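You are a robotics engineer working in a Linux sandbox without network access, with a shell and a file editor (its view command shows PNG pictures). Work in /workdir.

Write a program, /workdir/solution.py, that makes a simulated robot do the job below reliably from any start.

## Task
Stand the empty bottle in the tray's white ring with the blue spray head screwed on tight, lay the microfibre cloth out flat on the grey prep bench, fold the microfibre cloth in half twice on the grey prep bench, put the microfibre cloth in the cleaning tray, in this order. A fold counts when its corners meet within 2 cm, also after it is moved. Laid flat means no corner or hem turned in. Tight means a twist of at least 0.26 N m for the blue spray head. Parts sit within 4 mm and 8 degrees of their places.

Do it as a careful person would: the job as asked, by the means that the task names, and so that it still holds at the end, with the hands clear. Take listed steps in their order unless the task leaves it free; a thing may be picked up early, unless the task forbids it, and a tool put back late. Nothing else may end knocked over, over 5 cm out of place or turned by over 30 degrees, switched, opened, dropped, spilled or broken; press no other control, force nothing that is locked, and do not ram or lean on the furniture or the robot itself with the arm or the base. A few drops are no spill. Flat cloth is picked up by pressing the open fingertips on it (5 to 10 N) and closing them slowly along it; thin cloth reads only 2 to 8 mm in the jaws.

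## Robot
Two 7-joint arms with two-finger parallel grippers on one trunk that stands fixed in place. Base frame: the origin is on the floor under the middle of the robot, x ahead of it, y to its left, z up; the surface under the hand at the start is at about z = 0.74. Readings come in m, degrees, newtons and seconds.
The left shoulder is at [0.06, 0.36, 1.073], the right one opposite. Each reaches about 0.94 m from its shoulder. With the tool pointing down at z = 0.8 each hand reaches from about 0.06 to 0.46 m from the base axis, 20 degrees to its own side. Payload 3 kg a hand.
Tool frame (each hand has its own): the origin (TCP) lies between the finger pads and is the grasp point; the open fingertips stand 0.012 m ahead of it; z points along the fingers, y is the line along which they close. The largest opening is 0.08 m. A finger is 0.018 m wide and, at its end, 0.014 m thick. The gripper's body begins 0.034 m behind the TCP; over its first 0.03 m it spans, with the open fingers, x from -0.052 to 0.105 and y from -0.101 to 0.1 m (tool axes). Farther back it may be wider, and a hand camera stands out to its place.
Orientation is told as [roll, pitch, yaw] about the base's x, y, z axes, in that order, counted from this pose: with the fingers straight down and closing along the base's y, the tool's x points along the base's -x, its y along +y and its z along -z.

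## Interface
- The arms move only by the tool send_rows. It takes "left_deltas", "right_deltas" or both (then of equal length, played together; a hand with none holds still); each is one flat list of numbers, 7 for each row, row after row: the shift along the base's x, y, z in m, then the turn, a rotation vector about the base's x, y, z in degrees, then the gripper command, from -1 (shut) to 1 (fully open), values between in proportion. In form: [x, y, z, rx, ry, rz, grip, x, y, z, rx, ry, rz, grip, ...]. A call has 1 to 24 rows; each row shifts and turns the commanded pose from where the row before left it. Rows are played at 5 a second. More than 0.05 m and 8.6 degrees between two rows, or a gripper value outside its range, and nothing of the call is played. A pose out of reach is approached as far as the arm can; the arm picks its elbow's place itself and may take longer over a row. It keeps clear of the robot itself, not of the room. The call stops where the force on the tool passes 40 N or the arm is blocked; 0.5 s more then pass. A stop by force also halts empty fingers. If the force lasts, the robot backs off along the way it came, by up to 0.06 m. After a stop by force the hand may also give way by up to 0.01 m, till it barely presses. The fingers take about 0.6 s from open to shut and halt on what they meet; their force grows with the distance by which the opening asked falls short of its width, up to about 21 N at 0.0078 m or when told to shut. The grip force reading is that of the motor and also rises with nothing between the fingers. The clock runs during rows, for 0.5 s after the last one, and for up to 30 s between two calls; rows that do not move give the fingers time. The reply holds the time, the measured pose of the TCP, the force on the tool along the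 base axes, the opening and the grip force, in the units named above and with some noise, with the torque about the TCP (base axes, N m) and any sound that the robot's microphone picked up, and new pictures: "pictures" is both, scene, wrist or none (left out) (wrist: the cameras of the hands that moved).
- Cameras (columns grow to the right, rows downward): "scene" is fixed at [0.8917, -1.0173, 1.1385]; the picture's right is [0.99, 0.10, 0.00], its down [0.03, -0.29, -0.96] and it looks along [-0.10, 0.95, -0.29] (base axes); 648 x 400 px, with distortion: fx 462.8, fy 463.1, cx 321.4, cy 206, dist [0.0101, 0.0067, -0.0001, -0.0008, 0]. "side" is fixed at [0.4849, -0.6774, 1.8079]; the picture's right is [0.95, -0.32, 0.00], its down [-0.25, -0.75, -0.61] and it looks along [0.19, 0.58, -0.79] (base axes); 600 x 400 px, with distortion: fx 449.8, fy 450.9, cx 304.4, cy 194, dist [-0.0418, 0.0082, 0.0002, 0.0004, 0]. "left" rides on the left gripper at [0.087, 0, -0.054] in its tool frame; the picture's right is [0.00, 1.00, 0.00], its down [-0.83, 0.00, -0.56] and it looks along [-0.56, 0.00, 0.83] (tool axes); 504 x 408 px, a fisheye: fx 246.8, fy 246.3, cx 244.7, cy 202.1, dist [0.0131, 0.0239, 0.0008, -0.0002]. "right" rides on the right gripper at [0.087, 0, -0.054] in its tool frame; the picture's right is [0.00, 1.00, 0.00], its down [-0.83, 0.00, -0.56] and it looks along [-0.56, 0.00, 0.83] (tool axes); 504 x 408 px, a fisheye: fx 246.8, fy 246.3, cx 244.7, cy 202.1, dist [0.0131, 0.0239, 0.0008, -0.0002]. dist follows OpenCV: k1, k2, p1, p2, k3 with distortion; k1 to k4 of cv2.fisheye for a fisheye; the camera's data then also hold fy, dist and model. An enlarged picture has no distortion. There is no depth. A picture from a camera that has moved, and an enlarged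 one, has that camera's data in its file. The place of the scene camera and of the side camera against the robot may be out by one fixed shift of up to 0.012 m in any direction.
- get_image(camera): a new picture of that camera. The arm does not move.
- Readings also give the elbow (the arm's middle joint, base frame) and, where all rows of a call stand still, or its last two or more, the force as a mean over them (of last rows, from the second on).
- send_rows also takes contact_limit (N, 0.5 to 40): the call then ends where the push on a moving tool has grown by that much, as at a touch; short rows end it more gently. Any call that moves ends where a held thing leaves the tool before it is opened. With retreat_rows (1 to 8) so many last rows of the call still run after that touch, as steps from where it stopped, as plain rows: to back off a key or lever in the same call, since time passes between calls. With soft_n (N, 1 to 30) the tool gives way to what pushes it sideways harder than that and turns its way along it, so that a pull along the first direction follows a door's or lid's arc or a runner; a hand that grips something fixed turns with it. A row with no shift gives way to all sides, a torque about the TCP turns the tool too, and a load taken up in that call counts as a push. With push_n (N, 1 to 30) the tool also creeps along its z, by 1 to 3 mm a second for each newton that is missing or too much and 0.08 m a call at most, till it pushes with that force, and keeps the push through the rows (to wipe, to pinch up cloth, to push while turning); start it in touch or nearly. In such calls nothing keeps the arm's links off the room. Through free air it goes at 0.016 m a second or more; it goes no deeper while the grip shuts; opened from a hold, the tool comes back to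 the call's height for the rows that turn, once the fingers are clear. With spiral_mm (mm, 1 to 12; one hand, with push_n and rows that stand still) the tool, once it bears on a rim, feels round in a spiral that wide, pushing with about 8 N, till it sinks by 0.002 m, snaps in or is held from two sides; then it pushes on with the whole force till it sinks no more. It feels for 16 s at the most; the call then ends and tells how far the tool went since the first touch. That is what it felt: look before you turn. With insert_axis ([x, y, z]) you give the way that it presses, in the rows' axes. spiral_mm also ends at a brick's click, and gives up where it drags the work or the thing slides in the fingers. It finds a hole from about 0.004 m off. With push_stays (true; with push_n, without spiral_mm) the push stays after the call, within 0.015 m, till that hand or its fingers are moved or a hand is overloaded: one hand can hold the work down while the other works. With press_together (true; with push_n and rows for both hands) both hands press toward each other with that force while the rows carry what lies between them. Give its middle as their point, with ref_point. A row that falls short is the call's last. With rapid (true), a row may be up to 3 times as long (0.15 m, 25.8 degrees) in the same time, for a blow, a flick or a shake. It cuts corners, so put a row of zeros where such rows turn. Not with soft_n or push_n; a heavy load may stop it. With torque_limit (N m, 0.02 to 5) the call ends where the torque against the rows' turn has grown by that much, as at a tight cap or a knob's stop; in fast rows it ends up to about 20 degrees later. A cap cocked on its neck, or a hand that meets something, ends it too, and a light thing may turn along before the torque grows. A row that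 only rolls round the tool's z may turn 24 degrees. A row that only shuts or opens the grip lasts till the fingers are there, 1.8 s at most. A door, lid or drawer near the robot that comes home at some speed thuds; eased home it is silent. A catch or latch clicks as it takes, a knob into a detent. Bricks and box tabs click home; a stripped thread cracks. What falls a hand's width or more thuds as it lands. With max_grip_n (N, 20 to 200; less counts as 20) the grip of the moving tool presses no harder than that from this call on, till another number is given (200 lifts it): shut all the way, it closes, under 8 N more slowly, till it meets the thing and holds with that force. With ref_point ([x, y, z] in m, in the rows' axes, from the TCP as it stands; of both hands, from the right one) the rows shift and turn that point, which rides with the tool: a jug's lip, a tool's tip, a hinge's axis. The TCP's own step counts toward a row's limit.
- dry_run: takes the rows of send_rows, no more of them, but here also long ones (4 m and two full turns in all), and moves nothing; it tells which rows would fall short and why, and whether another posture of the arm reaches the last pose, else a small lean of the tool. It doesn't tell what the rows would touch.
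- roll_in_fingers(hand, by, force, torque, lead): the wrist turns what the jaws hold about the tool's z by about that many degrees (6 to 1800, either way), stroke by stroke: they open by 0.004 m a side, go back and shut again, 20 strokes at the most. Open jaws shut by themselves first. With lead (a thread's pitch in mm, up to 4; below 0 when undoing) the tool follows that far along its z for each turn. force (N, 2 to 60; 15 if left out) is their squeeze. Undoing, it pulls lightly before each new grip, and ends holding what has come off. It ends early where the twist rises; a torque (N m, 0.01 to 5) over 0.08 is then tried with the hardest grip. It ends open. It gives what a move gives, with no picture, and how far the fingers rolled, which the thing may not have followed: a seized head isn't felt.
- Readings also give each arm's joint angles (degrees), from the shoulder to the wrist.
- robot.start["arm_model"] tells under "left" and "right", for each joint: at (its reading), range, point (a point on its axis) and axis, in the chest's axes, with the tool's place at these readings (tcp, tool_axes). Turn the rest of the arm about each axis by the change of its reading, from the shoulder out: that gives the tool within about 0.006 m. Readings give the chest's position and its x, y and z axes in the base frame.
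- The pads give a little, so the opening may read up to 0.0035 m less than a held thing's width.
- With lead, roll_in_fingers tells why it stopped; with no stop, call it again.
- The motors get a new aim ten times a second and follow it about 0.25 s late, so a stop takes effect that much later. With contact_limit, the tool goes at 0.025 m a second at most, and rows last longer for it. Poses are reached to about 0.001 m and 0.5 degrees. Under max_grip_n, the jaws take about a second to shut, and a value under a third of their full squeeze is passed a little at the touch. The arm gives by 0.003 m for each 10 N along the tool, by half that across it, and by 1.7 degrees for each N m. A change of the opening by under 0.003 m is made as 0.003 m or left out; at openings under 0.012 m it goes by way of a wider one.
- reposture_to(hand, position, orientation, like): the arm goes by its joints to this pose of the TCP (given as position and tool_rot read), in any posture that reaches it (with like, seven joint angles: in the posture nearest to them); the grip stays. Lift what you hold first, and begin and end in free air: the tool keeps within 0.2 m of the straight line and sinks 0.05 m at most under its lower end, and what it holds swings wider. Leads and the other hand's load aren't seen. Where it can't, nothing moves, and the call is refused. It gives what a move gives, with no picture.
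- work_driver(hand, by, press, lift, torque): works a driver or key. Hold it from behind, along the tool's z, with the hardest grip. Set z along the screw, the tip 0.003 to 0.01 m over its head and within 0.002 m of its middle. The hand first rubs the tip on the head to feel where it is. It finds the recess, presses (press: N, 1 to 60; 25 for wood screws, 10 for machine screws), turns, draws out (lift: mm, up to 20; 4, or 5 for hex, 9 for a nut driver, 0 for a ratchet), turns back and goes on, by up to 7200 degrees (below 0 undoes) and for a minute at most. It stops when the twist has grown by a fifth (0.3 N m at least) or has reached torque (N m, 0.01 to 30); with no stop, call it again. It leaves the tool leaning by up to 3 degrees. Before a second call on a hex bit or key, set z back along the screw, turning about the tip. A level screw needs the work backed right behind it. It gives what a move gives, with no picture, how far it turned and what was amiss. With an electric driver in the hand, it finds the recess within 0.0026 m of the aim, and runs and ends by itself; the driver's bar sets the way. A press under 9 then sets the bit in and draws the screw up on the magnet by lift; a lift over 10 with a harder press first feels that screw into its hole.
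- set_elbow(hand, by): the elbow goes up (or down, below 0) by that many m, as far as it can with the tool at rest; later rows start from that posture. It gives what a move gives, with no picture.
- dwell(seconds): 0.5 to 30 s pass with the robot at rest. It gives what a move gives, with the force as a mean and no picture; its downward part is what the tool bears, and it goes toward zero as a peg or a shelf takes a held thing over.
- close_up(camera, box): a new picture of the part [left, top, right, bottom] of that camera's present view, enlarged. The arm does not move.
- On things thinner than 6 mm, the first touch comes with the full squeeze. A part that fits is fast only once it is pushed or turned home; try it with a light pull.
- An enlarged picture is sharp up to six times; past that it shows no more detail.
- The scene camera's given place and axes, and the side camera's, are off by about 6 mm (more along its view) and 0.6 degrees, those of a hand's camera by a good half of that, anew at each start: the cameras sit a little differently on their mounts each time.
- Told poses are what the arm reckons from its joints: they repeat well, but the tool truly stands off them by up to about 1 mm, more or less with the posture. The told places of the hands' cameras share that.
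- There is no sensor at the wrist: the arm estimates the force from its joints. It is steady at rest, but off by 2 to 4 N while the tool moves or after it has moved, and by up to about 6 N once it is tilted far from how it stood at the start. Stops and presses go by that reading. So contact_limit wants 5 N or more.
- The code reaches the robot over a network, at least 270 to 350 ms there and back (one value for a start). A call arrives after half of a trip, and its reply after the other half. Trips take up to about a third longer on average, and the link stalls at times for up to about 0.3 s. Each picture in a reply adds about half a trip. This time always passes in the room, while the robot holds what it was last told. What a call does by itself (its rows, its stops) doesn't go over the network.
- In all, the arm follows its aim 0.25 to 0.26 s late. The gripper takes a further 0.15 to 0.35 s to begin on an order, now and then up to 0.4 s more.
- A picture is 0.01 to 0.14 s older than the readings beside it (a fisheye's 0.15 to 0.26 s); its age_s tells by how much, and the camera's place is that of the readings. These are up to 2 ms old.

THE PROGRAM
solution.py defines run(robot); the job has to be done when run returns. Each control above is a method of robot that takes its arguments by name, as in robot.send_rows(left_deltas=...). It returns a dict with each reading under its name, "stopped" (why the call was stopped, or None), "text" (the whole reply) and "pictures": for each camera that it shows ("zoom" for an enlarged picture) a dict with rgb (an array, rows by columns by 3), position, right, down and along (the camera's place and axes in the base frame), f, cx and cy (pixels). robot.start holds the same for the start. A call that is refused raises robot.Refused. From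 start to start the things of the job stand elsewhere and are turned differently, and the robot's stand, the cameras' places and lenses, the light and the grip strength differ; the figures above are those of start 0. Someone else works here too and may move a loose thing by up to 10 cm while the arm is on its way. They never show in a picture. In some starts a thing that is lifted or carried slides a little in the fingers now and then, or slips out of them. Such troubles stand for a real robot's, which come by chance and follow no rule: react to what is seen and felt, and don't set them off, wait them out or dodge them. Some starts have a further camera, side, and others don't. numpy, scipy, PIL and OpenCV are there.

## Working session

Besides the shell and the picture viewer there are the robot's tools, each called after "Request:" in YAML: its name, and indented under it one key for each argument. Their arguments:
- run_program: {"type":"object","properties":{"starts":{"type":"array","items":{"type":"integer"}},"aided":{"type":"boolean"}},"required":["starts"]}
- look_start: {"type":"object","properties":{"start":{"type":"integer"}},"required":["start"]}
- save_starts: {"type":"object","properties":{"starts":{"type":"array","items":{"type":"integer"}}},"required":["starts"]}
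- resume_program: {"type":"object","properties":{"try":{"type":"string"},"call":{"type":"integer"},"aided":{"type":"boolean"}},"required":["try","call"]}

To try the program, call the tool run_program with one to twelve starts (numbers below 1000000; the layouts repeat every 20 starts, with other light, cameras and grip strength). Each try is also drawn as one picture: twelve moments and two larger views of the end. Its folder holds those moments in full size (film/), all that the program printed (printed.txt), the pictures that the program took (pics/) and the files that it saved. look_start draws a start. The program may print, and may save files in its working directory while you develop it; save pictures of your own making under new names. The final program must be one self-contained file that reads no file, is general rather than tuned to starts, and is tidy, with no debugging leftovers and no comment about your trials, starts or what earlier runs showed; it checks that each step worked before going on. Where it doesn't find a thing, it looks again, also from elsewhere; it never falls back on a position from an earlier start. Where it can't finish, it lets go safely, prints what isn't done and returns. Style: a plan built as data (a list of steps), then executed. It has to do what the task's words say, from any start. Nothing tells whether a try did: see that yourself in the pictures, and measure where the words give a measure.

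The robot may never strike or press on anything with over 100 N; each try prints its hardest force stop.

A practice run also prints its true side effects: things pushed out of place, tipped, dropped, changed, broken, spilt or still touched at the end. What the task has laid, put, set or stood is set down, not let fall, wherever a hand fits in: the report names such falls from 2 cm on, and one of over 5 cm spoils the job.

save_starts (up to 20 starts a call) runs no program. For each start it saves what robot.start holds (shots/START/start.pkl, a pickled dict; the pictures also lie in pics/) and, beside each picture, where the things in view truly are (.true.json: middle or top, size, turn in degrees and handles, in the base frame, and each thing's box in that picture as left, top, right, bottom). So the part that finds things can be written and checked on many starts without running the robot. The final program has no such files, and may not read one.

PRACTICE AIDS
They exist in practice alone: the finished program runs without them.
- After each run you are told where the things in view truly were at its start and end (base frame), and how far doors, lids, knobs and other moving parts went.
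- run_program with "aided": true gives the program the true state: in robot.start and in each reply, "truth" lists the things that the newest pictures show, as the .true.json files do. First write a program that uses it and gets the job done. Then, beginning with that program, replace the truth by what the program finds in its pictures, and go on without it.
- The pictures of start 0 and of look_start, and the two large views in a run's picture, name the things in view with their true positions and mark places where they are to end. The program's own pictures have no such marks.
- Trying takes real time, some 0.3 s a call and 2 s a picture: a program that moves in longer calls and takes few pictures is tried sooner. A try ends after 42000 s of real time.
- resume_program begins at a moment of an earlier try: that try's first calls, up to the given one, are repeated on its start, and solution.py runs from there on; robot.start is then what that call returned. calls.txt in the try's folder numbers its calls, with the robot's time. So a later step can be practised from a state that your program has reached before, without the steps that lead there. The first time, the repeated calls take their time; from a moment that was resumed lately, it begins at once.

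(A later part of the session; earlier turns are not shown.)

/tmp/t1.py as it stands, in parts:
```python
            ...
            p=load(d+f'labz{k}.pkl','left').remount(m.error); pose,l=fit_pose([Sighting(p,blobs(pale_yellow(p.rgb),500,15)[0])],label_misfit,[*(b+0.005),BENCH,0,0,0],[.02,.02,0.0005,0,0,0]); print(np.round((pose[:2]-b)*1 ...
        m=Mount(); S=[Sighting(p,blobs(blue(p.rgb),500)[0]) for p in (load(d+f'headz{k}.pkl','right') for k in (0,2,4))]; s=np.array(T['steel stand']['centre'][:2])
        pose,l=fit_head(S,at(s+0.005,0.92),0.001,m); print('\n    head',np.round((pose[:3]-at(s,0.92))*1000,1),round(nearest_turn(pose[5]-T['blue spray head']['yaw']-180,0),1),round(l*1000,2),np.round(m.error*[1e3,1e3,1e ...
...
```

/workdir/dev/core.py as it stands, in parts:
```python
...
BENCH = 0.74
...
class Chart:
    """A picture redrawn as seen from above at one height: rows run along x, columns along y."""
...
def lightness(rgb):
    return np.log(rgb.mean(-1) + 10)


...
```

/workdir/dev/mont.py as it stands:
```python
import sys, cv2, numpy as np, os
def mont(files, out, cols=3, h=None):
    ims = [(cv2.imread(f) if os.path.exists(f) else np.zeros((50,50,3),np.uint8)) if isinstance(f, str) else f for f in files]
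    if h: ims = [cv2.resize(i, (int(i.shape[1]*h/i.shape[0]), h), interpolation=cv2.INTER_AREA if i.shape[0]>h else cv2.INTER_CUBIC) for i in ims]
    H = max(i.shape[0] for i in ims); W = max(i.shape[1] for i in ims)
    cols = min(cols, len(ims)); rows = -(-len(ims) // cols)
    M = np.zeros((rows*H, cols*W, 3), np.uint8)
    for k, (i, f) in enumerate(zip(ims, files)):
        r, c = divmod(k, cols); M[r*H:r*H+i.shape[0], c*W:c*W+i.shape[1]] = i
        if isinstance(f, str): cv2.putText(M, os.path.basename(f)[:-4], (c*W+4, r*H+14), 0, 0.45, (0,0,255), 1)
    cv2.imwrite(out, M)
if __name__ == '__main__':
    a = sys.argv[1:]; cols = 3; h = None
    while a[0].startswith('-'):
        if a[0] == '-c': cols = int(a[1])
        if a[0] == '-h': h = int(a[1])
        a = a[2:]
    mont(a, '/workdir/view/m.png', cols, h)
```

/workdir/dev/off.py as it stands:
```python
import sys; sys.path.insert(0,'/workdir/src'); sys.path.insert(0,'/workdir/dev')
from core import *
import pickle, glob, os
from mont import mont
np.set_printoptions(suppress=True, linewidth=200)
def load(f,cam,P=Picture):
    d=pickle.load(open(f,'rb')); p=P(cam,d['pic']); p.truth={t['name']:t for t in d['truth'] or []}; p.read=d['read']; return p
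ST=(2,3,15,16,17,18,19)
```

```bash
cd /workdir; sed -i "s/np.array(T\['steel stand'\]/np.array(S[0].picture.truth['steel stand']/" /tmp/t1.py; python /tmp/t1.py
```

```text
023_start2 edge [-8, -4] tray ([-7, -6], 0.0) ring [-4, -4] head [-1, -5] bot [2, 1] [2, 3, 2] True 0.3 [2, -4] 1.0s
    ring [1.  0.5] 0.14 [2.  0.9 6.5 0.1 0.2 0.1] lab [ 0.5 -0.4] 0.2 [0.6 0.1] 0.2 [0.4 0.5] 0.1 [ 0.4 -0.1] 0.1 
    head [ 1.2 -0.8  0.3] 0.5 0.22 [-2.1 -2.2  0.6 -0.2  0.   0.1] lab_r [ 1.3 -1.6] 0.3 1.4s
023_start3 edge [-10, -2] tray ([-5, -9], 0.0) ring [-2, -7] head [-4, -7] bot [2, -2] [2, 4, 1] True 0.28 [3, -6] 0.6s
    ring [-0.1 -0.3] 0.13 [ 1.6 -0.2  7.5  0.1  0.2  0.1] lab [ 0.4 -1.9] 0.2 [ 0.1 -0.4] 0.2 [-0.4 -0.7] 0.1 [-0.4 -1.6] 0.2 
    head [ 0.3 -0.1 -0.2] 0.3 0.22 [ 1.3  0.3 -5.6  0.2 -0.3 -0.2] lab_r [0.3 0.1] 1.4 1.6s
023_start15 edge [-6, -12] tray ([-6, -2], 0.0) ring [-4, -2] head [-2, -6] bot [-3, 2] [2, 3, 2] True 0.31 [-6, -7] 1.0s
    ring [-1.4 -0.3] 0.15 [-2.1  2.6  4.5  0.6  0.2  0.2] lab [-0.2 -0.3] 0.2 [0.2 0.3] 0.2 [0.3 1.1] 0.1 [ 0.1 -0. ] 0.1 
    head [-1.  -0.2  0.3] 0.6 0.22 [ 1.8 -0.7  8.  -0.2 -0.1 -0.1] lab_r [-0.8 -0.1] 1.7 1.2s
023_start16 edge [None, None] tray ([-10, -6], 0.0) ring [-8, -5] head [0, -7] bot [-2, 0] [2, 2, 1] True 0.3 [-3, -3] 0.8s
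    ring [-0.4 -0.5] 0.16 [ 0.5  1.3  2.4 -0.2  0.2  0.1] lab [-1.4 -1.6] 0.2 [-0.2 -0.7] 0.2 [-0.2 -0.5] 0.2 [-0.1 -1.2] 0.1 
    head [ 0.1 -0.4 -0.1] -0.6 0.21 [-0.4  2.1  6.8  0.2  0.2  0.1] lab_r [ 0.5 -0.2] 0.9 1.4s
023_start17 edge [-2, -6] tray ([-7, -2], 0.0) ring [-7, -6] head [-9, -2] bot [-7, 0] [2, 1, 2] True 0.29 [-3, -1] 0.9s
    ring [0.8 0.2] 0.15 [ 0.3  2.4 -3.1 -0.   0.2  0.2] lab [ 0.4 -1.2] 0.2 [ 0.6 -0.5] 0.2 [0.3 0.2] 0.1 [ 0.4 -0.8] 0.1 
    head [-0.2  0.3 -0.5] -0.4 0.21 [-3.5  4.1 -0.6 -0.1  0.1  0.1] lab_r [0.  0.2] 0.8 1.3s
023_start18 edge [0, 0] tray ([-1, -4], -3.0000000000000004) ring [1, -4] head [-5, -8] bot [-7, -8] [2, 2, 1] True 0.28 [2, -10] 0.6s
    ring [0.4 0.1] 0.12 [ 0.7 -0.  -1.6  0.4 -0.1 -0.1] lab [ 1. -1.] 0.2 [1.2 0.1] 0.1 [0.4 0.5] 0.1 [ 0.4 -0.6] 0.1 
    head [ 1.1  0.4 -0.6] 0.8 0.21 [ 1.8  3.5 -8.5 -0.2  0.2  0.1] lab_r [ 0.7 -0.1] 0.6 1.1s
023_start19 edge [-2, -6] tray ([-3, -14], 0.0) ring [-3, -9] head [-4, -6] bot [-3, -1] [2, 4, 1] True 0.29 [0, -6] 0.6s
    ring [-1.3  0.8] 0.15 [ 1.5 -1.4 -4.   0.3  0.2  0.1] lab [-1.1  0.7] 0.2 [-0.7  1.6] 0.2 [-1.3  2. ] 0.1 [-1.   1.2] 0.2 
    head [-0.9 -0.2 -0. ] -0.1 0.19 [0.9 0.7 3.2 0.1 0.2 0.1] lab_r [-0.7  0.9] 0.4 1.0s
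009_start0 edge [-140, -128] tray ([-14, 8], 0.0) ring [-7, 7] head [0, -5] bot [3, 2] [2, 3] True 0.29 [3, -2] 0.6s
    carry ring [-4, 8]
009_start1 edge [-138, -128] tray ([-8, -1], 0.0) ring [-3, 0] head [2, -5] bot [3, 1] [2, 3] True 0.3 [2, -4] 0.8s
    carry ring [3, 0]
009_start2 edge [-186, -182] tray ([-10, -3], 0.0) ring [-5, 1] head [-2, -7] bot None [1, 2] True 0.29 [-1, -4] 0.6s
    carry ring [-2, -2]
009_start7 edge [-130, -134] tray ([-2, 4], 0.0) ring [0, 7] head None bot [2, 3] [4, 5] True 0.28 [1, -11] 0.6s
    carry ring [-2, 6]
009_start9 edge [-38, -34] tray ([-10, 4], 0.0) ring [-9, 1] head None bot [-3, 1] [2, 2] True 0.3 [-3, -4] 0.6s
    carry ring [2, -5]
009_start11 edge [-34, -36] tray ([-4, 4], 0.0) ring [-5, 3] head None bot [-6, 1] [2, 2] True 0.3 [-6, -3] 0.6s
    carry ring [0, 3]
```

```bash
cd /workdir; cat > /tmp/t2.py <<'E'
import sys; sys.path.insert(0,'/workdir/dev')
from off import *
from scipy.signal import find_peaks
for run in [f'023_start{s}' for s in ST]+[f'009_start{s}' for s in (0,1,2,7,9,11)]:
  for c in ('left','right'):
    picture=load(f'/workdir/runs/{run}/survey_{c}.pkl',c); x0=picture.truth['grey prep bench']['top'][0]-0.395
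    chart = Chart(picture, [0.1, picture.position[1] - 0.35], [0.5, picture.position[1] + 0.2], BENCH, 0.002)
    light = lightness(chart.rgb)
    steps = np.median(np.where(chart.seen[4:] & chart.seen[:-4], light[4:] - light[:-4], 0), axis=1)
    print(run[4:],c[0],[(round((0.104+i*0.002-x0)*1000),round(float(steps[i]),2)) for i in find_peaks(abs(steps),0.04,distance=6)[0]],end=' | ' if c=='left' else '\n')
E
python /tmp/t2.py
```

```text
start2 l [(-148, 0.21), (-104, 0.04), (-54, -0.1), (-8, 0.89)] | start2 r [(-150, 0.18), (-52, -0.07), (-4, 0.69)]
start3 l [(-102, 0.06), (-10, 0.55)] | start3 r [(-100, 0.05), (-2, 0.77)]
start15 l [(-44, 0.1), (-6, 0.6)] | start15 r [(-44, 0.07), (-12, 0.62)]
start16 l [] | start16 r []
start17 l [(-2, 0.57)] | start17 r [(-6, 0.4)]
start18 l [(0, 0.51)] | start18 r [(0, 0.68)]
start19 l [(-40, 0.1), (-2, 0.43)] | start19 r [(-38, 0.07), (-6, 0.57)]
start0 l [(-140, 0.54), (-118, -0.15), (-88, 0.11), (-18, 0.36)] | start0 r [(-150, -0.14), (-128, 1.18), (-116, -0.08), (-98, 0.15), (-80, 0.07), (-2, 0.63)]
start1 l [(-138, 0.44), (-126, -0.16), (-108, 0.11), (-90, 0.1), (-14, 0.38)] | start1 r [(-128, 1.28), (-106, -0.19), (-78, 0.07), (-2, 0.66)]
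start2 l [(-186, 0.91), (-136, 0.24), (-42, -0.1), (-10, 0.83)] | start2 r [(-182, 1.0), (-136, 0.16), (-42, -0.06), (-6, 0.76)]
start7 l [(-130, 1.23), (-108, -0.19), (-80, 0.11), (-4, 0.38)] | start7 r [(-134, 1.05), (-112, -0.16), (-84, 0.09), (-6, 0.55)]
start9 l [(-38, 1.37), (-12, 0.17)] | start9 r [(-34, 1.33), (-10, 0.25)]
start11 l [(-34, 1.49), (-10, -0.06), (56, 0.04)] | start11 r [(-36, 1.44), (-8, 0.23)]
```

Request:
run_program:
  starts: [2,8,9,19]
  aided: true

```text
start 2: the program crashed; ended at 124 s after 66 calls; force stops 2, the hardest at 51 N; side effects: none; picture: runs/024_start2/film.png
truly, at the start (base frame, m): empty spray bottle middle [0.721, 0.084, 0.822], turned -57.0 degrees; blue spray head middle [0.739, -0.025, 0.844], turned -77.0 degrees; microfibre cloth middle [0.529, -0.143, 0.761], its own corners [[0.486, -0.037, 0.747], [0.507, -0.18, 0.742], [0.487, -0.129, 0.804], [0.608, -0.043, 0.742]], 30% lying open; grey prep bench top [0.765, 0.2, 0.74], turned -90.0 degrees; kit tray top [0.543, 0.51, 0.744], turned -90.0 degrees; new spray trigger middle [0.734, -0.007, 0.902], turned to -0.0 degrees (shut 0.0, open 22.0); steel stand middle [0.74, -0.031, 0.816], turned -77.0 degrees; cleaning tray middle [0.575, 0.51, 0.753], turned -90.0 degrees
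truly, at the end (base frame, m): empty spray bottle middle [0.585, 0.139, 0.769], turned 121.0 degrees; blue spray head middle [0.609, 0.165, 0.764], turned 148.0 degrees; microfibre cloth middle [0.529, -0.143, 0.761], its own corners [[0.486, -0.037, 0.747], [0.507, -0.18, 0.742], [0.487, -0.129, 0.804], [0.608, -0.043, 0.742]], 30% lying open; grey prep bench top [0.765, 0.2, 0.74], turned -90.0 degrees; kit tray top [0.543, 0.51, 0.744], turned -90.0 degrees; new spray trigger middle [0.656, 0.203, 0.754], turned to -0.0 degrees (shut 0.0, open 22.0); steel stand middle [0.74, -0.031, 0.816], turned -77.0 degrees; cleaning tray middle [0.575, 0.51, 0.753], turned -90.0 degrees
truly, parts that move: new spray trigger turns from 0 (shut) to 22 (open) degrees: -0 at the start, -0 to -0 on the way, -0 at the end
Could not screw the spray head tight: stopped in row 19 (right hand): the force on the tool passed its limit at 47 N (the readings are from after the stop); the commanded pose is now the measured one
Traceback (most recent call last):
  File "solution.py", line 1372, in run
    step.do(job)
    ~~~~~~~^^^^^
  File "solution.py", line 1437, in _do
    try: s.do(job)
         ~~~~^^^^^
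  File "solution.py", line 905, in screw_head_tight
    body.move(right=[To(opening=0.04, rows=4), To(place + 0.032 * UP, rows=2), To(frame=frame), wait(1),
    ~~~~~~~~~^^^^^^^^^^^^^^^^^^^^^^^^^^^^^^^^^^^^^^^^^^^^^^^^^^^^^^^^^^^^^^^^^^^^^^^^^^^^^^^^^^^^^^^^^^^
  File "solution.py", line 1408, in _mv
    try: return _move(self, *a, **k)
                ~~~~~^^^^^^^^^^^^^^^
  File "solution.py", line 553, in move
    raise Trouble(stop)
<run_path>.Trouble: stopped in row 19 (right hand): the force on the tool passed its limit at 47 N (the readings are from after the stop); the commanded pose is now the measured one

During handling of the above exception, another exception occurred:

Traceback (most recent call last):
  File "solution.py", line 1377, in run
    let_go(job)
    ~~~~~~^^^^^
  File "solution.py", line 1342, in let_go
    release_bottle(job)
    ~~~~~~~~~~~~~~^^^^^
  File "solution.py", line 931, in release_bottle
    job.body.move(left=[To(opening=OPEN, rows=6), To(place + [0, 0.04, 0], step=0.015), To(place + [0, 0.11, 0]),
    ~~~~~~~~~~~~~^^^^^^^^^^^^^^^^^^^^^^^^^^^^^^^^^^^^^^^^^^^^^^^^^^^^^^^^^^^^^^^^^^^^^^^^^^^^^^^^^^^^^^^^^^^^^^^^
  File "solution.py", line 1408, in _mv
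    try: return _move(self, *a, **k)
                ~~~~~^^^^^^^^^^^^^^^
  File "solution.py", line 553, in move
    raise Trouble(stop)
<run_path>.Trouble: stopped in row 3 (left hand): the force on the tool passed its limit at 51 N (the readings are from after the stop) (hand on the other arm); the commanded pose is now the measured one

start 8: the program ran to its end; ended at 153 s after 90 calls; force stops 0; side effects: none; picture: runs/024_start8/film.png
truly, at the start (base frame, m): empty spray bottle middle [0.532, -0.016, 0.822], turned -99.0 degrees; blue spray head middle [0.542, -0.103, 0.844], turned -84.0 degrees; microfibre cloth middle [0.379, -0.193, 0.761], its own corners [[0.336, -0.087, 0.747], [0.357, -0.23, 0.742], [0.337, -0.179, 0.804], [0.458, -0.093, 0.742]], 30% lying open; grey prep bench top [0.615, 0.15, 0.74], turned -90.0 degrees; kit tray top [0.393, 0.46, 0.744], turned -90.0 degrees; new spray trigger middle [0.54, -0.084, 0.902], turned to -0.0 degrees (shut 0.0, open 22.0); steel stand middle [0.543, -0.109, 0.816], turned -84.0 degrees
truly, at the end (base frame, m): empty spray bottle middle [0.533, 0.419, 0.826], turned -5.0 degrees; blue spray head middle [0.539, 0.419, 0.86], turned 180.0 degrees; microfibre cloth middle [0.379, -0.193, 0.761], its own corners [[0.336, -0.087, 0.747], [0.357, -0.23, 0.742], [0.337, -0.179, 0.804], [0.458, -0.093, 0.742]], 30% lying open; grey prep bench top [0.615, 0.15, 0.74], turned -90.0 degrees; kit tray top [0.393, 0.46, 0.744], turned -90.0 degrees; steel stand middle [0.543, -0.109, 0.816], turned -84.0 degrees
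truly, parts that move: new spray trigger turns from 0 (shut) to 22 (open) degrees: -0 at the start, -0 to -0 on the way, -0 at the end
Could not stand the bottle in the ring: the spray head has twisted in the hand
Could not stand the bottle in the ring: the spray head is not where it was
Could not stand the bottle in the ring: the spray head is not where it was
Could not stand the bottle in the ring: the spray head is not where it was
Not done: stand the bottle in the ring; take the hands clear

start 9: the program ran to its end; ended at 336 s after 200 calls; force stops 2, the hardest at 51 N; side effects: none; picture: runs/024_start9/film.png
truly, at the start (base frame, m): empty spray bottle middle [0.56, -0.019, 0.822], turned -94.0 degrees; blue spray head middle [0.52, -0.12, 0.844], turned -72.0 degrees; microfibre cloth middle [0.379, -0.243, 0.761], its own corners [[0.336, -0.137, 0.747], [0.357, -0.28, 0.742], [0.337, -0.229, 0.804], [0.458, -0.143, 0.742]], 30% lying open; grey prep bench top [0.615, 0.1, 0.74], turned -90.0 degrees; kit tray top [0.393, 0.41, 0.744], turned -90.0 degrees; new spray trigger middle [0.514, -0.102, 0.902], turned to -0.0 degrees (shut 0.0, open 22.0); steel stand middle [0.522, -0.126, 0.816], turned -72.0 degrees; cleaning tray middle [0.425, 0.41, 0.753], turned -90.0 degrees
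truly, at the end (base frame, m): empty spray bottle middle [0.559, -0.021, 0.822], turned -92.0 degrees; blue spray head middle [0.564, -0.019, 0.856], turned -159.0 degrees; microfibre cloth middle [0.379, -0.243, 0.761], its own corners [[0.336, -0.137, 0.747], [0.357, -0.28, 0.742], [0.337, -0.229, 0.804], [0.458, -0.143, 0.742]], 30% lying open; grey prep bench top [0.615, 0.1, 0.74], turned -90.0 degrees; kit tray top [0.393, 0.41, 0.744], turned -90.0 degrees; new spray trigger middle [0.582, -0.012, 0.914], turned to -0.0 degrees (shut 0.0, open 22.0); steel stand middle [0.522, -0.126, 0.816], turned -72.0 degrees
truly, parts that move: new spray trigger turns from 0 (shut) to 22 (open) degrees: -0 at the start, -0 to -0 on the way, -0 at the end
Could not hold the bottle: the bottle does not stand upright
Could not set the spray head on the bottle: stopped in row 5 (right hand): the held thing left the tool; the commanded pose is now the measured one
Could not set the spray head on the bottle: the spray head has twisted in the hand
Could not screw the spray head tight: stopped in row 5 (left hand): the force on the tool passed its limit at 51 N (the readings are from after the stop) (hand on the other arm); the commanded pose is now the measured one
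Could not screw the spray head tight: stopped in row 5 (right hand): the force on the tool passed its limit at 49 N (the readings are from after the stop) (hand on the other arm); the commanded pose is now the measured one
Could not find the bottle and the spray head: stopped in row 4 (left hand): the arm was blocked (hand on something outside); the commanded pose is now the measured one
Could not find the bottle and the spray head: stopped in row 2 (left hand): the arm was blocked (hand on the other arm); the commanded pose is now the measured one
Could not find the bottle and the spray head: stopped in row 2 (left hand): the arm was blocked (hand on something outside); the commanded pose is now the measured one
Could not find the bottle and the spray head: stopped in row 2 (left hand): the arm was blocked (hand on the other arm); the commanded pose is now the measured one
Not done: find the bottle and the spray head; hold the bottle; set the spray head on the bottle; screw the spray head tight; stand the bottle in the ring; take the hands clear

start 19: the program ran to its end; ended at 163 s after 95 calls; force stops 0; side effects: none; picture: runs/024_start19/film.png
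truly, at the start (base frame, m): empty spray bottle middle [0.592, 0.142, 0.822], turned -110.0 degrees; blue spray head middle [0.574, 0.029, 0.844], turned -121.0 degrees; microfibre cloth middle [0.429, -0.093, 0.761], its own corners [[0.386, 0.013, 0.747], [0.407, -0.13, 0.742], [0.387, -0.079, 0.804], [0.508, 0.007, 0.742]], 30% lying open; grey prep bench top [0.665, 0.25, 0.74], turned -90.0 degrees; kit tray top [0.443, 0.56, 0.744], turned -90.0 degrees; new spray trigger middle [0.584, 0.045, 0.902], turned to -0.0 degrees (shut 0.0, open 22.0); steel stand middle [0.571, 0.024, 0.816], turned -121.0 degrees
truly, at the end (base frame, m): empty spray bottle middle [0.582, 0.521, 0.826], turned -78.0 degrees; blue spray head middle [0.588, 0.521, 0.86], turned -180.0 degrees; microfibre cloth middle [0.429, -0.093, 0.761], its own corners [[0.386, 0.013, 0.747], [0.407, -0.13, 0.742], [0.387, -0.079, 0.804], [0.508, 0.007, 0.742]], 30% lying open; grey prep bench top [0.665, 0.25, 0.74], turned -90.0 degrees; kit tray top [0.443, 0.56, 0.744], turned -90.0 degrees; steel stand middle [0.571, 0.024, 0.816], turned -121.0 degrees; new spray trigger middle [0.607, 0.521, 0.918], turned to -0.0 degrees (shut 0.0, open 22.0)
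truly, parts that move: new spray trigger turns from 0 (shut) to 22 (open) degrees: -0 at the start, -0 to -0 on the way, -0 at the end
Could not stand the bottle in the ring: the spray head has twisted in the hand
Could not stand the bottle in the ring: the spray head is not where it was
Could not stand the bottle in the ring: the spray head is not where it was
Could not stand the bottle in the ring: the spray head is not where it was
Not done: stand the bottle in the ring; take the hands clear
```

```bash
cd /workdir; ls; wc -l src/*; cat src/a_geom.py src/b_see.py
```

```text
dev
pics
runs
shots
solution.py
src
start0
view
  207 src/a_geom.py
  232 src/b_see.py
  184 src/c_body.py
  344 src/d_bottle.py
  357 src/e_cloth.py
   58 src/f_plan.py
 1382 total
"""Screws the spray head on the bottle, stands it in the tray's ring, then flattens, folds and stows the cloth.

Lengths are in metres and angles in degrees, in the robot's base frame.
"""
from collections import namedtuple

import cv2
import numpy as np
from scipy.optimize import least_squares
from scipy.spatial.transform import Rotation

HANDS = ('left', 'right')
SHOULDER = {'left': np.array([0.06, 0.36]), 'right': np.array([0.06, -0.36])}
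CAMERA_ON_TOOL = np.array([0.087, 0.0, -0.054])
UP = np.array([0.0, 0.0, 1.0])
BENCH = 0.74


class Trouble(Exception):
    """A step did not go as it should."""


# ---------------------------------------------------------------- geometry

def turned(vector):
    """The rotation matrix of a rotation vector."""
    return Rotation.from_rotvec(np.asarray(vector, float), degrees=True).as_matrix()


def tool_frame(roll=0.0, pitch=0.0, yaw=0.0):
    """The tool's axes as columns, for angles as the robot tells them."""
    return Rotation.from_euler('xyz', [roll, pitch, yaw], degrees=True).as_matrix() @ np.diag([-1.0, 1.0, -1.0])


def pointing_down(yaw):
    return tool_frame(yaw=yaw)


def frame_from(z_axis, x_axis):
    z_axis = unit(z_axis)
    x_axis = unit(x_axis - z_axis * (z_axis @ x_axis))
    return np.stack([x_axis, np.cross(z_axis, x_axis), z_axis], 1)


def unit(vector):
    vector = np.asarray(vector, float)
    return vector / np.linalg.norm(vector)


def distance(a, b):
    return float(np.linalg.norm(np.asarray(a) - b))


def bearing(vector):
    return float(np.degrees(np.arctan2(vector[1], vector[0])))


def heading(angle):
    return np.array([np.cos(np.radians(angle)), np.sin(np.radians(angle))])


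def leftward(vector):
    return np.array([-vector[1], vector[0]])


def at(xy, z):
    return np.array([xy[0], xy[1], z])


def nearest_turn(angle, near, period=360.0):
    """The angle, shifted by whole periods to lie nearest to another."""
    return near + (angle - near + period / 2) % period - period / 2


def circle(radius, z, count=48):
    angles = np.linspace(0, 2 * np.pi, count, endpoint=False)
    return np.stack([radius * np.cos(angles), radius * np.sin(angles), np.full(count, z)], 1)


# ---------------------------------------------------------------- cameras

class Picture:
    """A picture with the place of its camera; the rows of `axes` are its right, down and along."""

    def __init__(self, camera, data):
        self.camera = camera
        self.rgb = without_cast(data['rgb'])
        self.told_position = self.position = np.array(data['position'], float)
        self.told_axes = self.axes = np.array([data['right'], data['down'], data['along']], float)
        self.focal = np.array([data['f'], data.get('fy', data['f'])])
        self.centre = np.array([data['cx'], data['cy']])
        self.fisheye = data.get('model') == 'fisheye'
        self.dist = np.zeros(5) if data.get('dist') is None else np.array(data['dist'], float)

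    def remount(self, error):
        """Allows for a camera that sits off its told place by a shift and a turn in its own axes."""
        self.position = self.told_position + error[:3] @ self.told_axes
        self.axes = turned(error[3:]).T @ self.told_axes
        return self

    def _stretch(self, squared):
        """By how much the lens scales a radius (for a fisheye, an angle) whose square is given."""
        k = self.dist
        if self.fisheye:
            return 1 + squared * (k[0] + squared * (k[1] + squared * (k[2] + squared * k[3])))
        return 1 + squared * (k[0] + squared * (k[1] + squared * k[4]))

    def pixels(self, points):
        local = (np.asarray(points, float) - self.position) @ self.axes.T
        radius = np.linalg.norm(local[..., :2], axis=-1, keepdims=True) + 1e-12
        depth = local[..., 2:]
        spread = np.arctan2(radius, depth) if self.fisheye else radius / np.maximum(depth, 1e-3)
        return local[..., :2] / radius * spread * self._stretch(spread ** 2) * self.focal + self.centre

    def rays(self, pixels):
        flat = (np.asarray(pixels, float) - self.centre) / self.focal
        radius = np.linalg.norm(flat, axis=-1, keepdims=True) + 1e-12
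        spread = radius
        for _ in range(12):
            spread = radius / self._stretch(spread ** 2)
        angle = spread if self.fisheye else np.arctan(spread)
        return np.concatenate([flat / radius * np.sin(angle), np.cos(angle)], -1) @ self.axes

    def on_level(self, pixels, z):
        """Where the rays through these pixels come down to the height z."""
        rays = self.rays(pixels)
        return self.position[:2] + rays[..., :2] * (z - self.position[2]) / np.minimum(rays[..., 2:], -1e-3)

    def shows(self, points):
        pixels = self.pixels(points)
        return np.all((pixels > 2) & (pixels < np.array(self.rgb.shape[1::-1]) - 3), axis=-1)

    def colours(self, pixels):
        pixels = pixels.astype(np.float32)
        return cv2.remap(self.rgb, pixels[..., 0], pixels[..., 1], cv2.INTER_LINEAR)

    def pixel_size(self, point):
        return distance(point, self.position) / self.focal[0]

    def box_round(self, pixels):
        low, high = pixels.min(0), pixels.max(0)
        half = 0.6 * (high - low).max() + 6
        size = np.array(self.rgb.shape[1::-1])
        return [int(v) for v in (*np.maximum((low + high) / 2 - half, 0), *np.minimum((low + high) / 2 + half, size))]


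class Chart:
    """A picture redrawn as seen from above at one height: rows run along x, columns along y."""

    def __init__(self, picture, low, high, z, cell):
        self.low, self.cell = np.array(low, float), cell
        x, y = np.meshgrid(np.arange(low[0], high[0], cell), np.arange(low[1], high[1], cell), indexing='ij')
        points = np.stack([x, y, np.full_like(x, z)], -1)
        pixels = picture.pixels(points)
        self.rgb = picture.colours(pixels)
        self.seen = picture.shows(points)
        if picture.fisheye:
            self.seen &= clear_of_hand(picture, pixels)

    def places(self, pixels):
        return self.low + np.asarray(pixels, float)[..., ::-1] * self.cell


def clear_of_hand(picture, pixels):
    """Whether these pixels of a hand's fisheye lie inside its image circle and off the open fingers and palm."""
    across, down = np.moveaxis((pixels - picture.centre) / picture.focal, -1, 0)
    return (np.hypot(across, down) < 1.1) & (down < np.where(np.abs(across) < 0.33, 0.55, 0.23))


def without_cast(rgb):
    """The picture, smoothed a little and balanced so that its greyish parts are neutral."""
    rgb = cv2.GaussianBlur(rgb.astype(np.float32), (0, 0), 0.8)
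    low, high = rgb.min(-1), rgb.max(-1)
    greyish = rgb[(low > 0.6 * high) & (low > 40) & (high < 245)]
    if len(greyish) < 100:
        return rgb
    return rgb / np.median(greyish / greyish.mean(1, keepdims=True), axis=0)


def yellowness(rgb):
    return (rgb[..., 1] - rgb[..., 2]) / (rgb[..., 1] + rgb[..., 2] + 10)


def yellow(rgb):
    return yellowness(rgb) > 0.3


def pale_yellow(rgb):
    """The label's colour, which is less deep than the cloth's."""
    return yellow(rgb) & (yellowness(rgb) < 0.72)


def lightness(rgb):
    return np.log(rgb.mean(-1) + 10)


def blue(rgb):
    return (rgb[..., 2] - rgb[..., 0]) / (rgb[..., 2] + rgb[..., 0] + 20) > 0.14


def blobs(mask, least_area, least_width=3):
    """The outlines of a mask's patches, largest first."""
    brush = cv2.getStructuringElement(cv2.MORPH_ELLIPSE, (least_width | 1,) * 2)
    mask = cv2.morphologyEx(mask.astype(np.uint8), cv2.MORPH_OPEN, brush)
    outlines, _ = cv2.findContours(mask, cv2.RETR_EXTERNAL, cv2.CHAIN_APPROX_NONE)
    outlines = sorted(outlines, key=cv2.contourArea, reverse=True)
    return [o[:, 0].astype(np.float32) for o in outlines if cv2.contourArea(o) >= least_area]


# ---------------------------------------------------------------- the things and how they look

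STAND_TOP, STAND_RADIUS = 0.892, 0.012
TRAY_HALF, TRAY_RIM = np.array([0.15, 0.11]), 0.766
RING_TOP, RING_RADIUS, RING_WALL = 0.764, 0.0262, 0.0036
# The bottle's own origin is under its foot; these are heights over it.
LABEL_LOW, LABEL_HIGH, LABEL_RADIUS = 0.0595, 0.0937, 0.023
# The head's own origin is the point of its axis by which it is gripped, and its x points along the nozzle.
HEAD_IN_STAND, HEAD_ON_NECK, HEAD_SCREWED = 0.920, 0.937, 0.932
TUBE_LENGTH = 0.165
HEAD_SIDE = np.array([[-26.0, 6.5, -3.2], [-25.3, 8.4, -3.3], [-19.6, 7.0, 7.8], [-15.8, 8.9, 10.1],
                      [-10.3, 8.8, 12.3], [24.1, 8.8, 12.7], [25.8, 6.1, 12.7], [25.4, 8.1, 4.1]]) / 1000
HEAD_HULL = np.concatenate([HEAD_SIDE, HEAD_SIDE * [1, -1, 1], circle(0.014, -0.0397), circle(0.014, -0.0197)])
CLOTH_LENGTH, CLOTH_WIDTH = 0.333, 0.254
DIRECTIONS = circle(1.0, 0.0, 36)[:, :2]

# What one picture shows of a thing: the pixels of its outline or rim.
Sighting = namedtuple('Sighting', 'picture pixels')
Tray = namedtuple('Tray', 'middle along')
Tip = namedtuple('Tip', 'place outward angle')


class Mount:
    """What is known of how a hand's camera sits off its told place."""

    def __init__(self):
        self.error = np.zeros(6)
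        self.spread = np.diag([0.0022, 0.0022, 0.006, 0.25, 0.25, 0.25])


def pose_frame(pose):
    """A pose is a place, a lean about x and y, and a yaw."""
    return turned([pose[3], pose[4], 0]) @ turned([0, 0, pose[5]])


def fit_pose(sightings, misfit, guess, spread, mount=None):
    """The pose that explains the sightings best, and the typical misfit left. A mount is refined along with it."""
    guess, spread = np.asarray(guess, float), np.asarray(spread, float)

    def misfits(x):
        if mount:
            for sighting in sightings:
                sighting.picture.remount(mount.error + mount.spread @ x[6:])
        return np.concatenate([misfit(sighting, guess + spread * x[:6]) for sighting in sightings])

    def residuals(x, tolerance):
        scaled = misfits(x) / tolerance
        return np.concatenate([np.sign(scaled) * np.sqrt(np.log1p(scaled ** 2)), x])

    x = np.zeros(12 if mount else 6)
    for tolerance in (0.003, 0.0005):
        result = least_squares(residuals, x, args=(tolerance,), max_nfev=30)
        x = result.x
    left_over = float(np.percentile(np.abs(misfits(x)), 80))
    if mount and left_over < 0.0006:
        doubt = np.linalg.inv(result.jac.T @ result.jac)[6:, 6:] + 0.01 * np.eye(6)
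        mount.error, mount.spread = mount.error + mount.spread @ x[6:], mount.spread @ np.linalg.cholesky(doubt)
    return guess + spread * x[:6], left_over


def outline_misfit(sighting, points, directions=DIRECTIONS):
    """By how much the picture of these points stands out beyond the outline seen, in each direction."""
    picture = sighting.picture
    gaps = (picture.pixels(points) @ directions.T).max(0) - (sighting.pixels @ directions.T).max(0) - 0.5
    return gaps * picture.pixel_size(points.mean(0))


def head_misfit(sighting, pose):
    return outline_misfit(sighting, HEAD_HULL @ pose_frame(pose).T + pose[:3])


def label_misfit(sighting, pose):
    """Only the label's lower edge and sides count: its upper edge runs out into the clear wall."""
    picture, frame = sighting.picture, pose_frame(pose)
    eye = (picture.position - pose[:3]) @ frame
    half = np.arccos(min(LABEL_RADIUS / np.linalg.norm(eye[:2]), 0.9))
    angles = np.arctan2(eye[1], eye[0]) + np.linspace(-half, half, 31)
    arc = LABEL_RADIUS * np.stack([np.cos(angles), np.sin(angles), 0 * angles], 1)
    points = np.concatenate([arc + LABEL_LOW * UP, arc + LABEL_HIGH * UP]) @ frame.T + pose[:3]
    down = bearing(picture.pixels(points[15]) - picture.pixels(points[46]))
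    return outline_misfit(sighting, points, np.stack([heading(down + turn) for turn in range(-85, 86, 10)]))


def ring_misfit(sighting, pose):
    return np.linalg.norm(sighting.picture.on_level(sighting.pixels, pose[2]) - pose[:2], axis=1) - RING_RADIUS


def fit_head(sightings, place, spread, mount=None):
    """The upright head's pose near this place, whichever way it is turned."""
    fits = [fit_pose(sightings[:2], head_misfit, [*place, 0, 0, yaw], [0.02, 0.02, spread, 0, 0, 60])
            for yaw in (0, 90, 180, 270)]
    pose, _ = min(fits, key=lambda fit: fit[1])
    return fit_pose(sightings, head_misfit, [*pose[:2], place[2], *pose[3:]], [0.02, 0.02, spread, 0, 0, 20], mount)


def patches(picture, colour, z, smallest, largest):
    """The patches of a colour whose breadth at the height z is within these bounds, as (place, outline)."""
    found = []
    for outline in blobs(colour(picture.rgb), 12):
        place = at(picture.on_level(outline.mean(0), z), z)
        breadth = np.sqrt(cv2.contourArea(outline)) * picture.pixel_size(place)
        if smallest < breadth < largest:
            found.append((place, outline))
    return found


def heads_in(picture, z):
    return patches(picture, blue, z - 0.005, 0.018, 0.055)


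def labels_in(picture, z=BENCH + (LABEL_LOW + LABEL_HIGH) / 2):
    """As `patches`, with each place moved from the label's face to the bottle's axis."""
    return [(place + 0.017 * at(unit((place - picture.position)[:2]), 0), outline)
            for place, outline in patches(picture, pale_yellow, z, 0.016, 0.05)]


def agreed_place(pictures, find):
    """The place over the bench at which most pictures, two at least, show the thing."""
    found = [[place for place, _ in find(picture)] for picture in pictures]

    def votes(place):
        return sum(any(np.linalg.norm(np.cross(unit(other - picture.position), place - picture.position)) < 0.025
                       for other in others) for picture, others in zip(pictures, found))

    ranked = [(votes(place), -distance(place, picture.position), tuple(place))
              for picture, places in zip(pictures, found) if picture.fisheye
              for place in places if 0.25 < place[0] < 1.0 and -0.5 < place[1] < 0.8]
    return np.array(max(ranked)[2]) if ranked and max(ranked)[0] >= 2 else None


def bench_edge_in(picture):
    """The x of the bench's near edge: the last long step from a darker grey to a lighter one."""
    chart = Chart(picture, [0.1, picture.position[1] - 0.35], [0.5, picture.position[1] + 0.2], BENCH, 0.002)
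    light = lightness(chart.rgb)
    steps = np.median(np.where(chart.seen[4:] & chart.seen[:-4], light[4:] - light[:-4], 0), axis=1)
    rows = np.flatnonzero(steps > 0.14)
    return chart.places([0, rows[-1]])[0] if len(rows) else None


def tray_in(picture):
    """The tray, as the best match of its dark rim against the lighter bench."""
    chart = Chart(picture, [0.1, 0.0], [0.95, 0.9], TRAY_RIM, 0.003)
    light = lightness(chart.rgb)
    light[~chart.seen] = np.median(light[chart.seen])
    offsets = np.stack(np.mgrid[-70:71, -70:71], -1) * chart.cell
    matches = []
    for yaw in range(-90, 90, 3):
        along = heading(yaw)
        outside = (np.abs(offsets @ np.stack([along, leftward(along)], 1)) - TRAY_HALF).max(-1)
        bench, rim = (outside > 0.002) & (outside < 0.012), (outside < -0.002) & (outside > -0.012)
        _, score, _, pixel = cv2.minMaxLoc(cv2.filter2D(light, -1, bench / bench.sum() - rim / rim.sum()))
        matches.append((score, pixel, yaw))
    score, pixel, yaw = max(matches)
    return Tray(chart.places(pixel), heading(yaw)) if score > 0.6 else None


def ring_in(picture, near, within):
    """The middle of a light ring on a dark ground."""
    chart = Chart(picture, near - within, near + within, RING_TOP, 0.001)
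    light = np.where(chart.seen, lightness(chart.rgb), 0).astype(np.float32)
    ridge = cv2.dilate(light, np.ones((3, 3)))

    def moved(image, offset):
        return np.roll(image, tuple(-np.round(offset / chart.cell).astype(int)), (0, 1))

    score = np.mean([np.clip(moved(ridge, way * RING_RADIUS)
                             - np.maximum(moved(light, way * 0.017), moved(light, way * 0.035)), -1, 1)
                     for way in DIRECTIONS[::2]], axis=0)
    _, best, _, pixel = cv2.minMaxLoc(cv2.GaussianBlur(score, (0, 0), 1.0))
    return chart.places(pixel) if best > 0.3 else None


def ring_rim(picture, middle):
    """Pixels along the middle of the ring's top face, found between its two edges."""
    radii = np.arange(RING_RADIUS - 0.006, RING_RADIUS + 0.006, 0.0001)
    pixels = picture.pixels(at(middle, RING_TOP) + circle(1.0, 0.0, 36)[:, None] * radii[None, :, None])
    slope = np.gradient(cv2.GaussianBlur(picture.colours(pixels).mean(-1), (9, 1), 0), axis=1)
    wall = round(RING_WALL / 0.0001)
    return pixels[np.arange(36), (slope[:, :-wall] - slope[:, wall:]).argmax(1) + wall // 2]


class Cloth:
    """The cloth's outline on the bench, with a point to about each millimetre."""

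    def __init__(self, outline, whole):
        self.outline, self.whole = outline, whole
        self.spread = cv2.contourArea(outline.astype(np.float32)) / (CLOTH_LENGTH * CLOTH_WIDTH)
        box = cv2.boxPoints(cv2.minAreaRect((1000 * outline).astype(np.float32))) / 1000
        self.middle = box.mean(0)
        box = box[np.argsort([bearing(corner - self.middle) for corner in box])]
        first = int(np.argmin([(box[i] + box[i - 1])[0] for i in range(4)]))
        # The corners of the enclosing rectangle: near left, near right, far left, far right.
        self.box = box[[first - 1, first, first - 2, first - 3]]
        self.depth, self.breadth = distance(self.box[0], self.box[2]), distance(self.box[0], self.box[1])
        self.away, self.across = unit(self.box[2] - self.box[0]), unit(self.box[0] - self.box[1])
        self.corners = np.array([self.farthest(unit(sign_x * self.away + sign_y * self.across))
                                 for sign_x, sign_y in ((-1, 1), (-1, -1), (1, 1), (1, -1))])
        self.tips = self._tips()

    def farthest(self, way):
        reach = self.outline @ way
        return self.outline[reach > reach.max() - 0.0007].mean(0)

    def tip_near(self, place, within):
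        tip = min(self.tips, key=lambda tip: distance(tip.place, place), default=None)
        return tip if tip and distance(tip.place, place) < within else None

    def _tips(self, arm=22):
        before, after = (np.roll(self.outline, shift, 0) - self.outline for shift in (arm, -arm))
        before, after = (way / (np.linalg.norm(way, axis=1, keepdims=True) + 1e-9) for way in (before, after))
        angles = np.degrees(np.arccos(np.clip((before * after).sum(1), -1, 1)))
        tips, outline = [], self.outline.astype(np.float32)
        for i in np.argsort(angles)[:np.count_nonzero(angles < 150)]:
            place, inward = self.outline[i], unit(before[i] + after[i])
            if (all(distance(place, tip.place) > 0.02 for tip in tips)
                    and cv2.pointPolygonTest(outline, tuple(place + 0.005 * inward), False) > 0):
                tips.append(Tip(place, -inward, angles[i]))
        return tips


def cloth_in(picture, near, within, z=BENCH + 0.003):
    """The largest deep yellow patch round this place."""
    chart = Chart(picture, near - within, near + within, z, 0.001)
    deep = (yellowness(chart.rgb) > 0.72) & chart.seen
    hidden = cv2.dilate((~chart.seen).astype(np.uint8), np.ones((5, 5)), borderType=cv2.BORDER_CONSTANT, borderValue=1)
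    for outline in blobs(yellow(chart.rgb) & chart.seen, 1500):
        inside = cv2.fillPoly(np.zeros(deep.shape, np.uint8), [outline.astype(np.int32)], 1) > 0
        if deep[inside].mean() > 0.3:
            return Cloth(chart.places(outline), whole=not hidden[inside].any())
    return None
```

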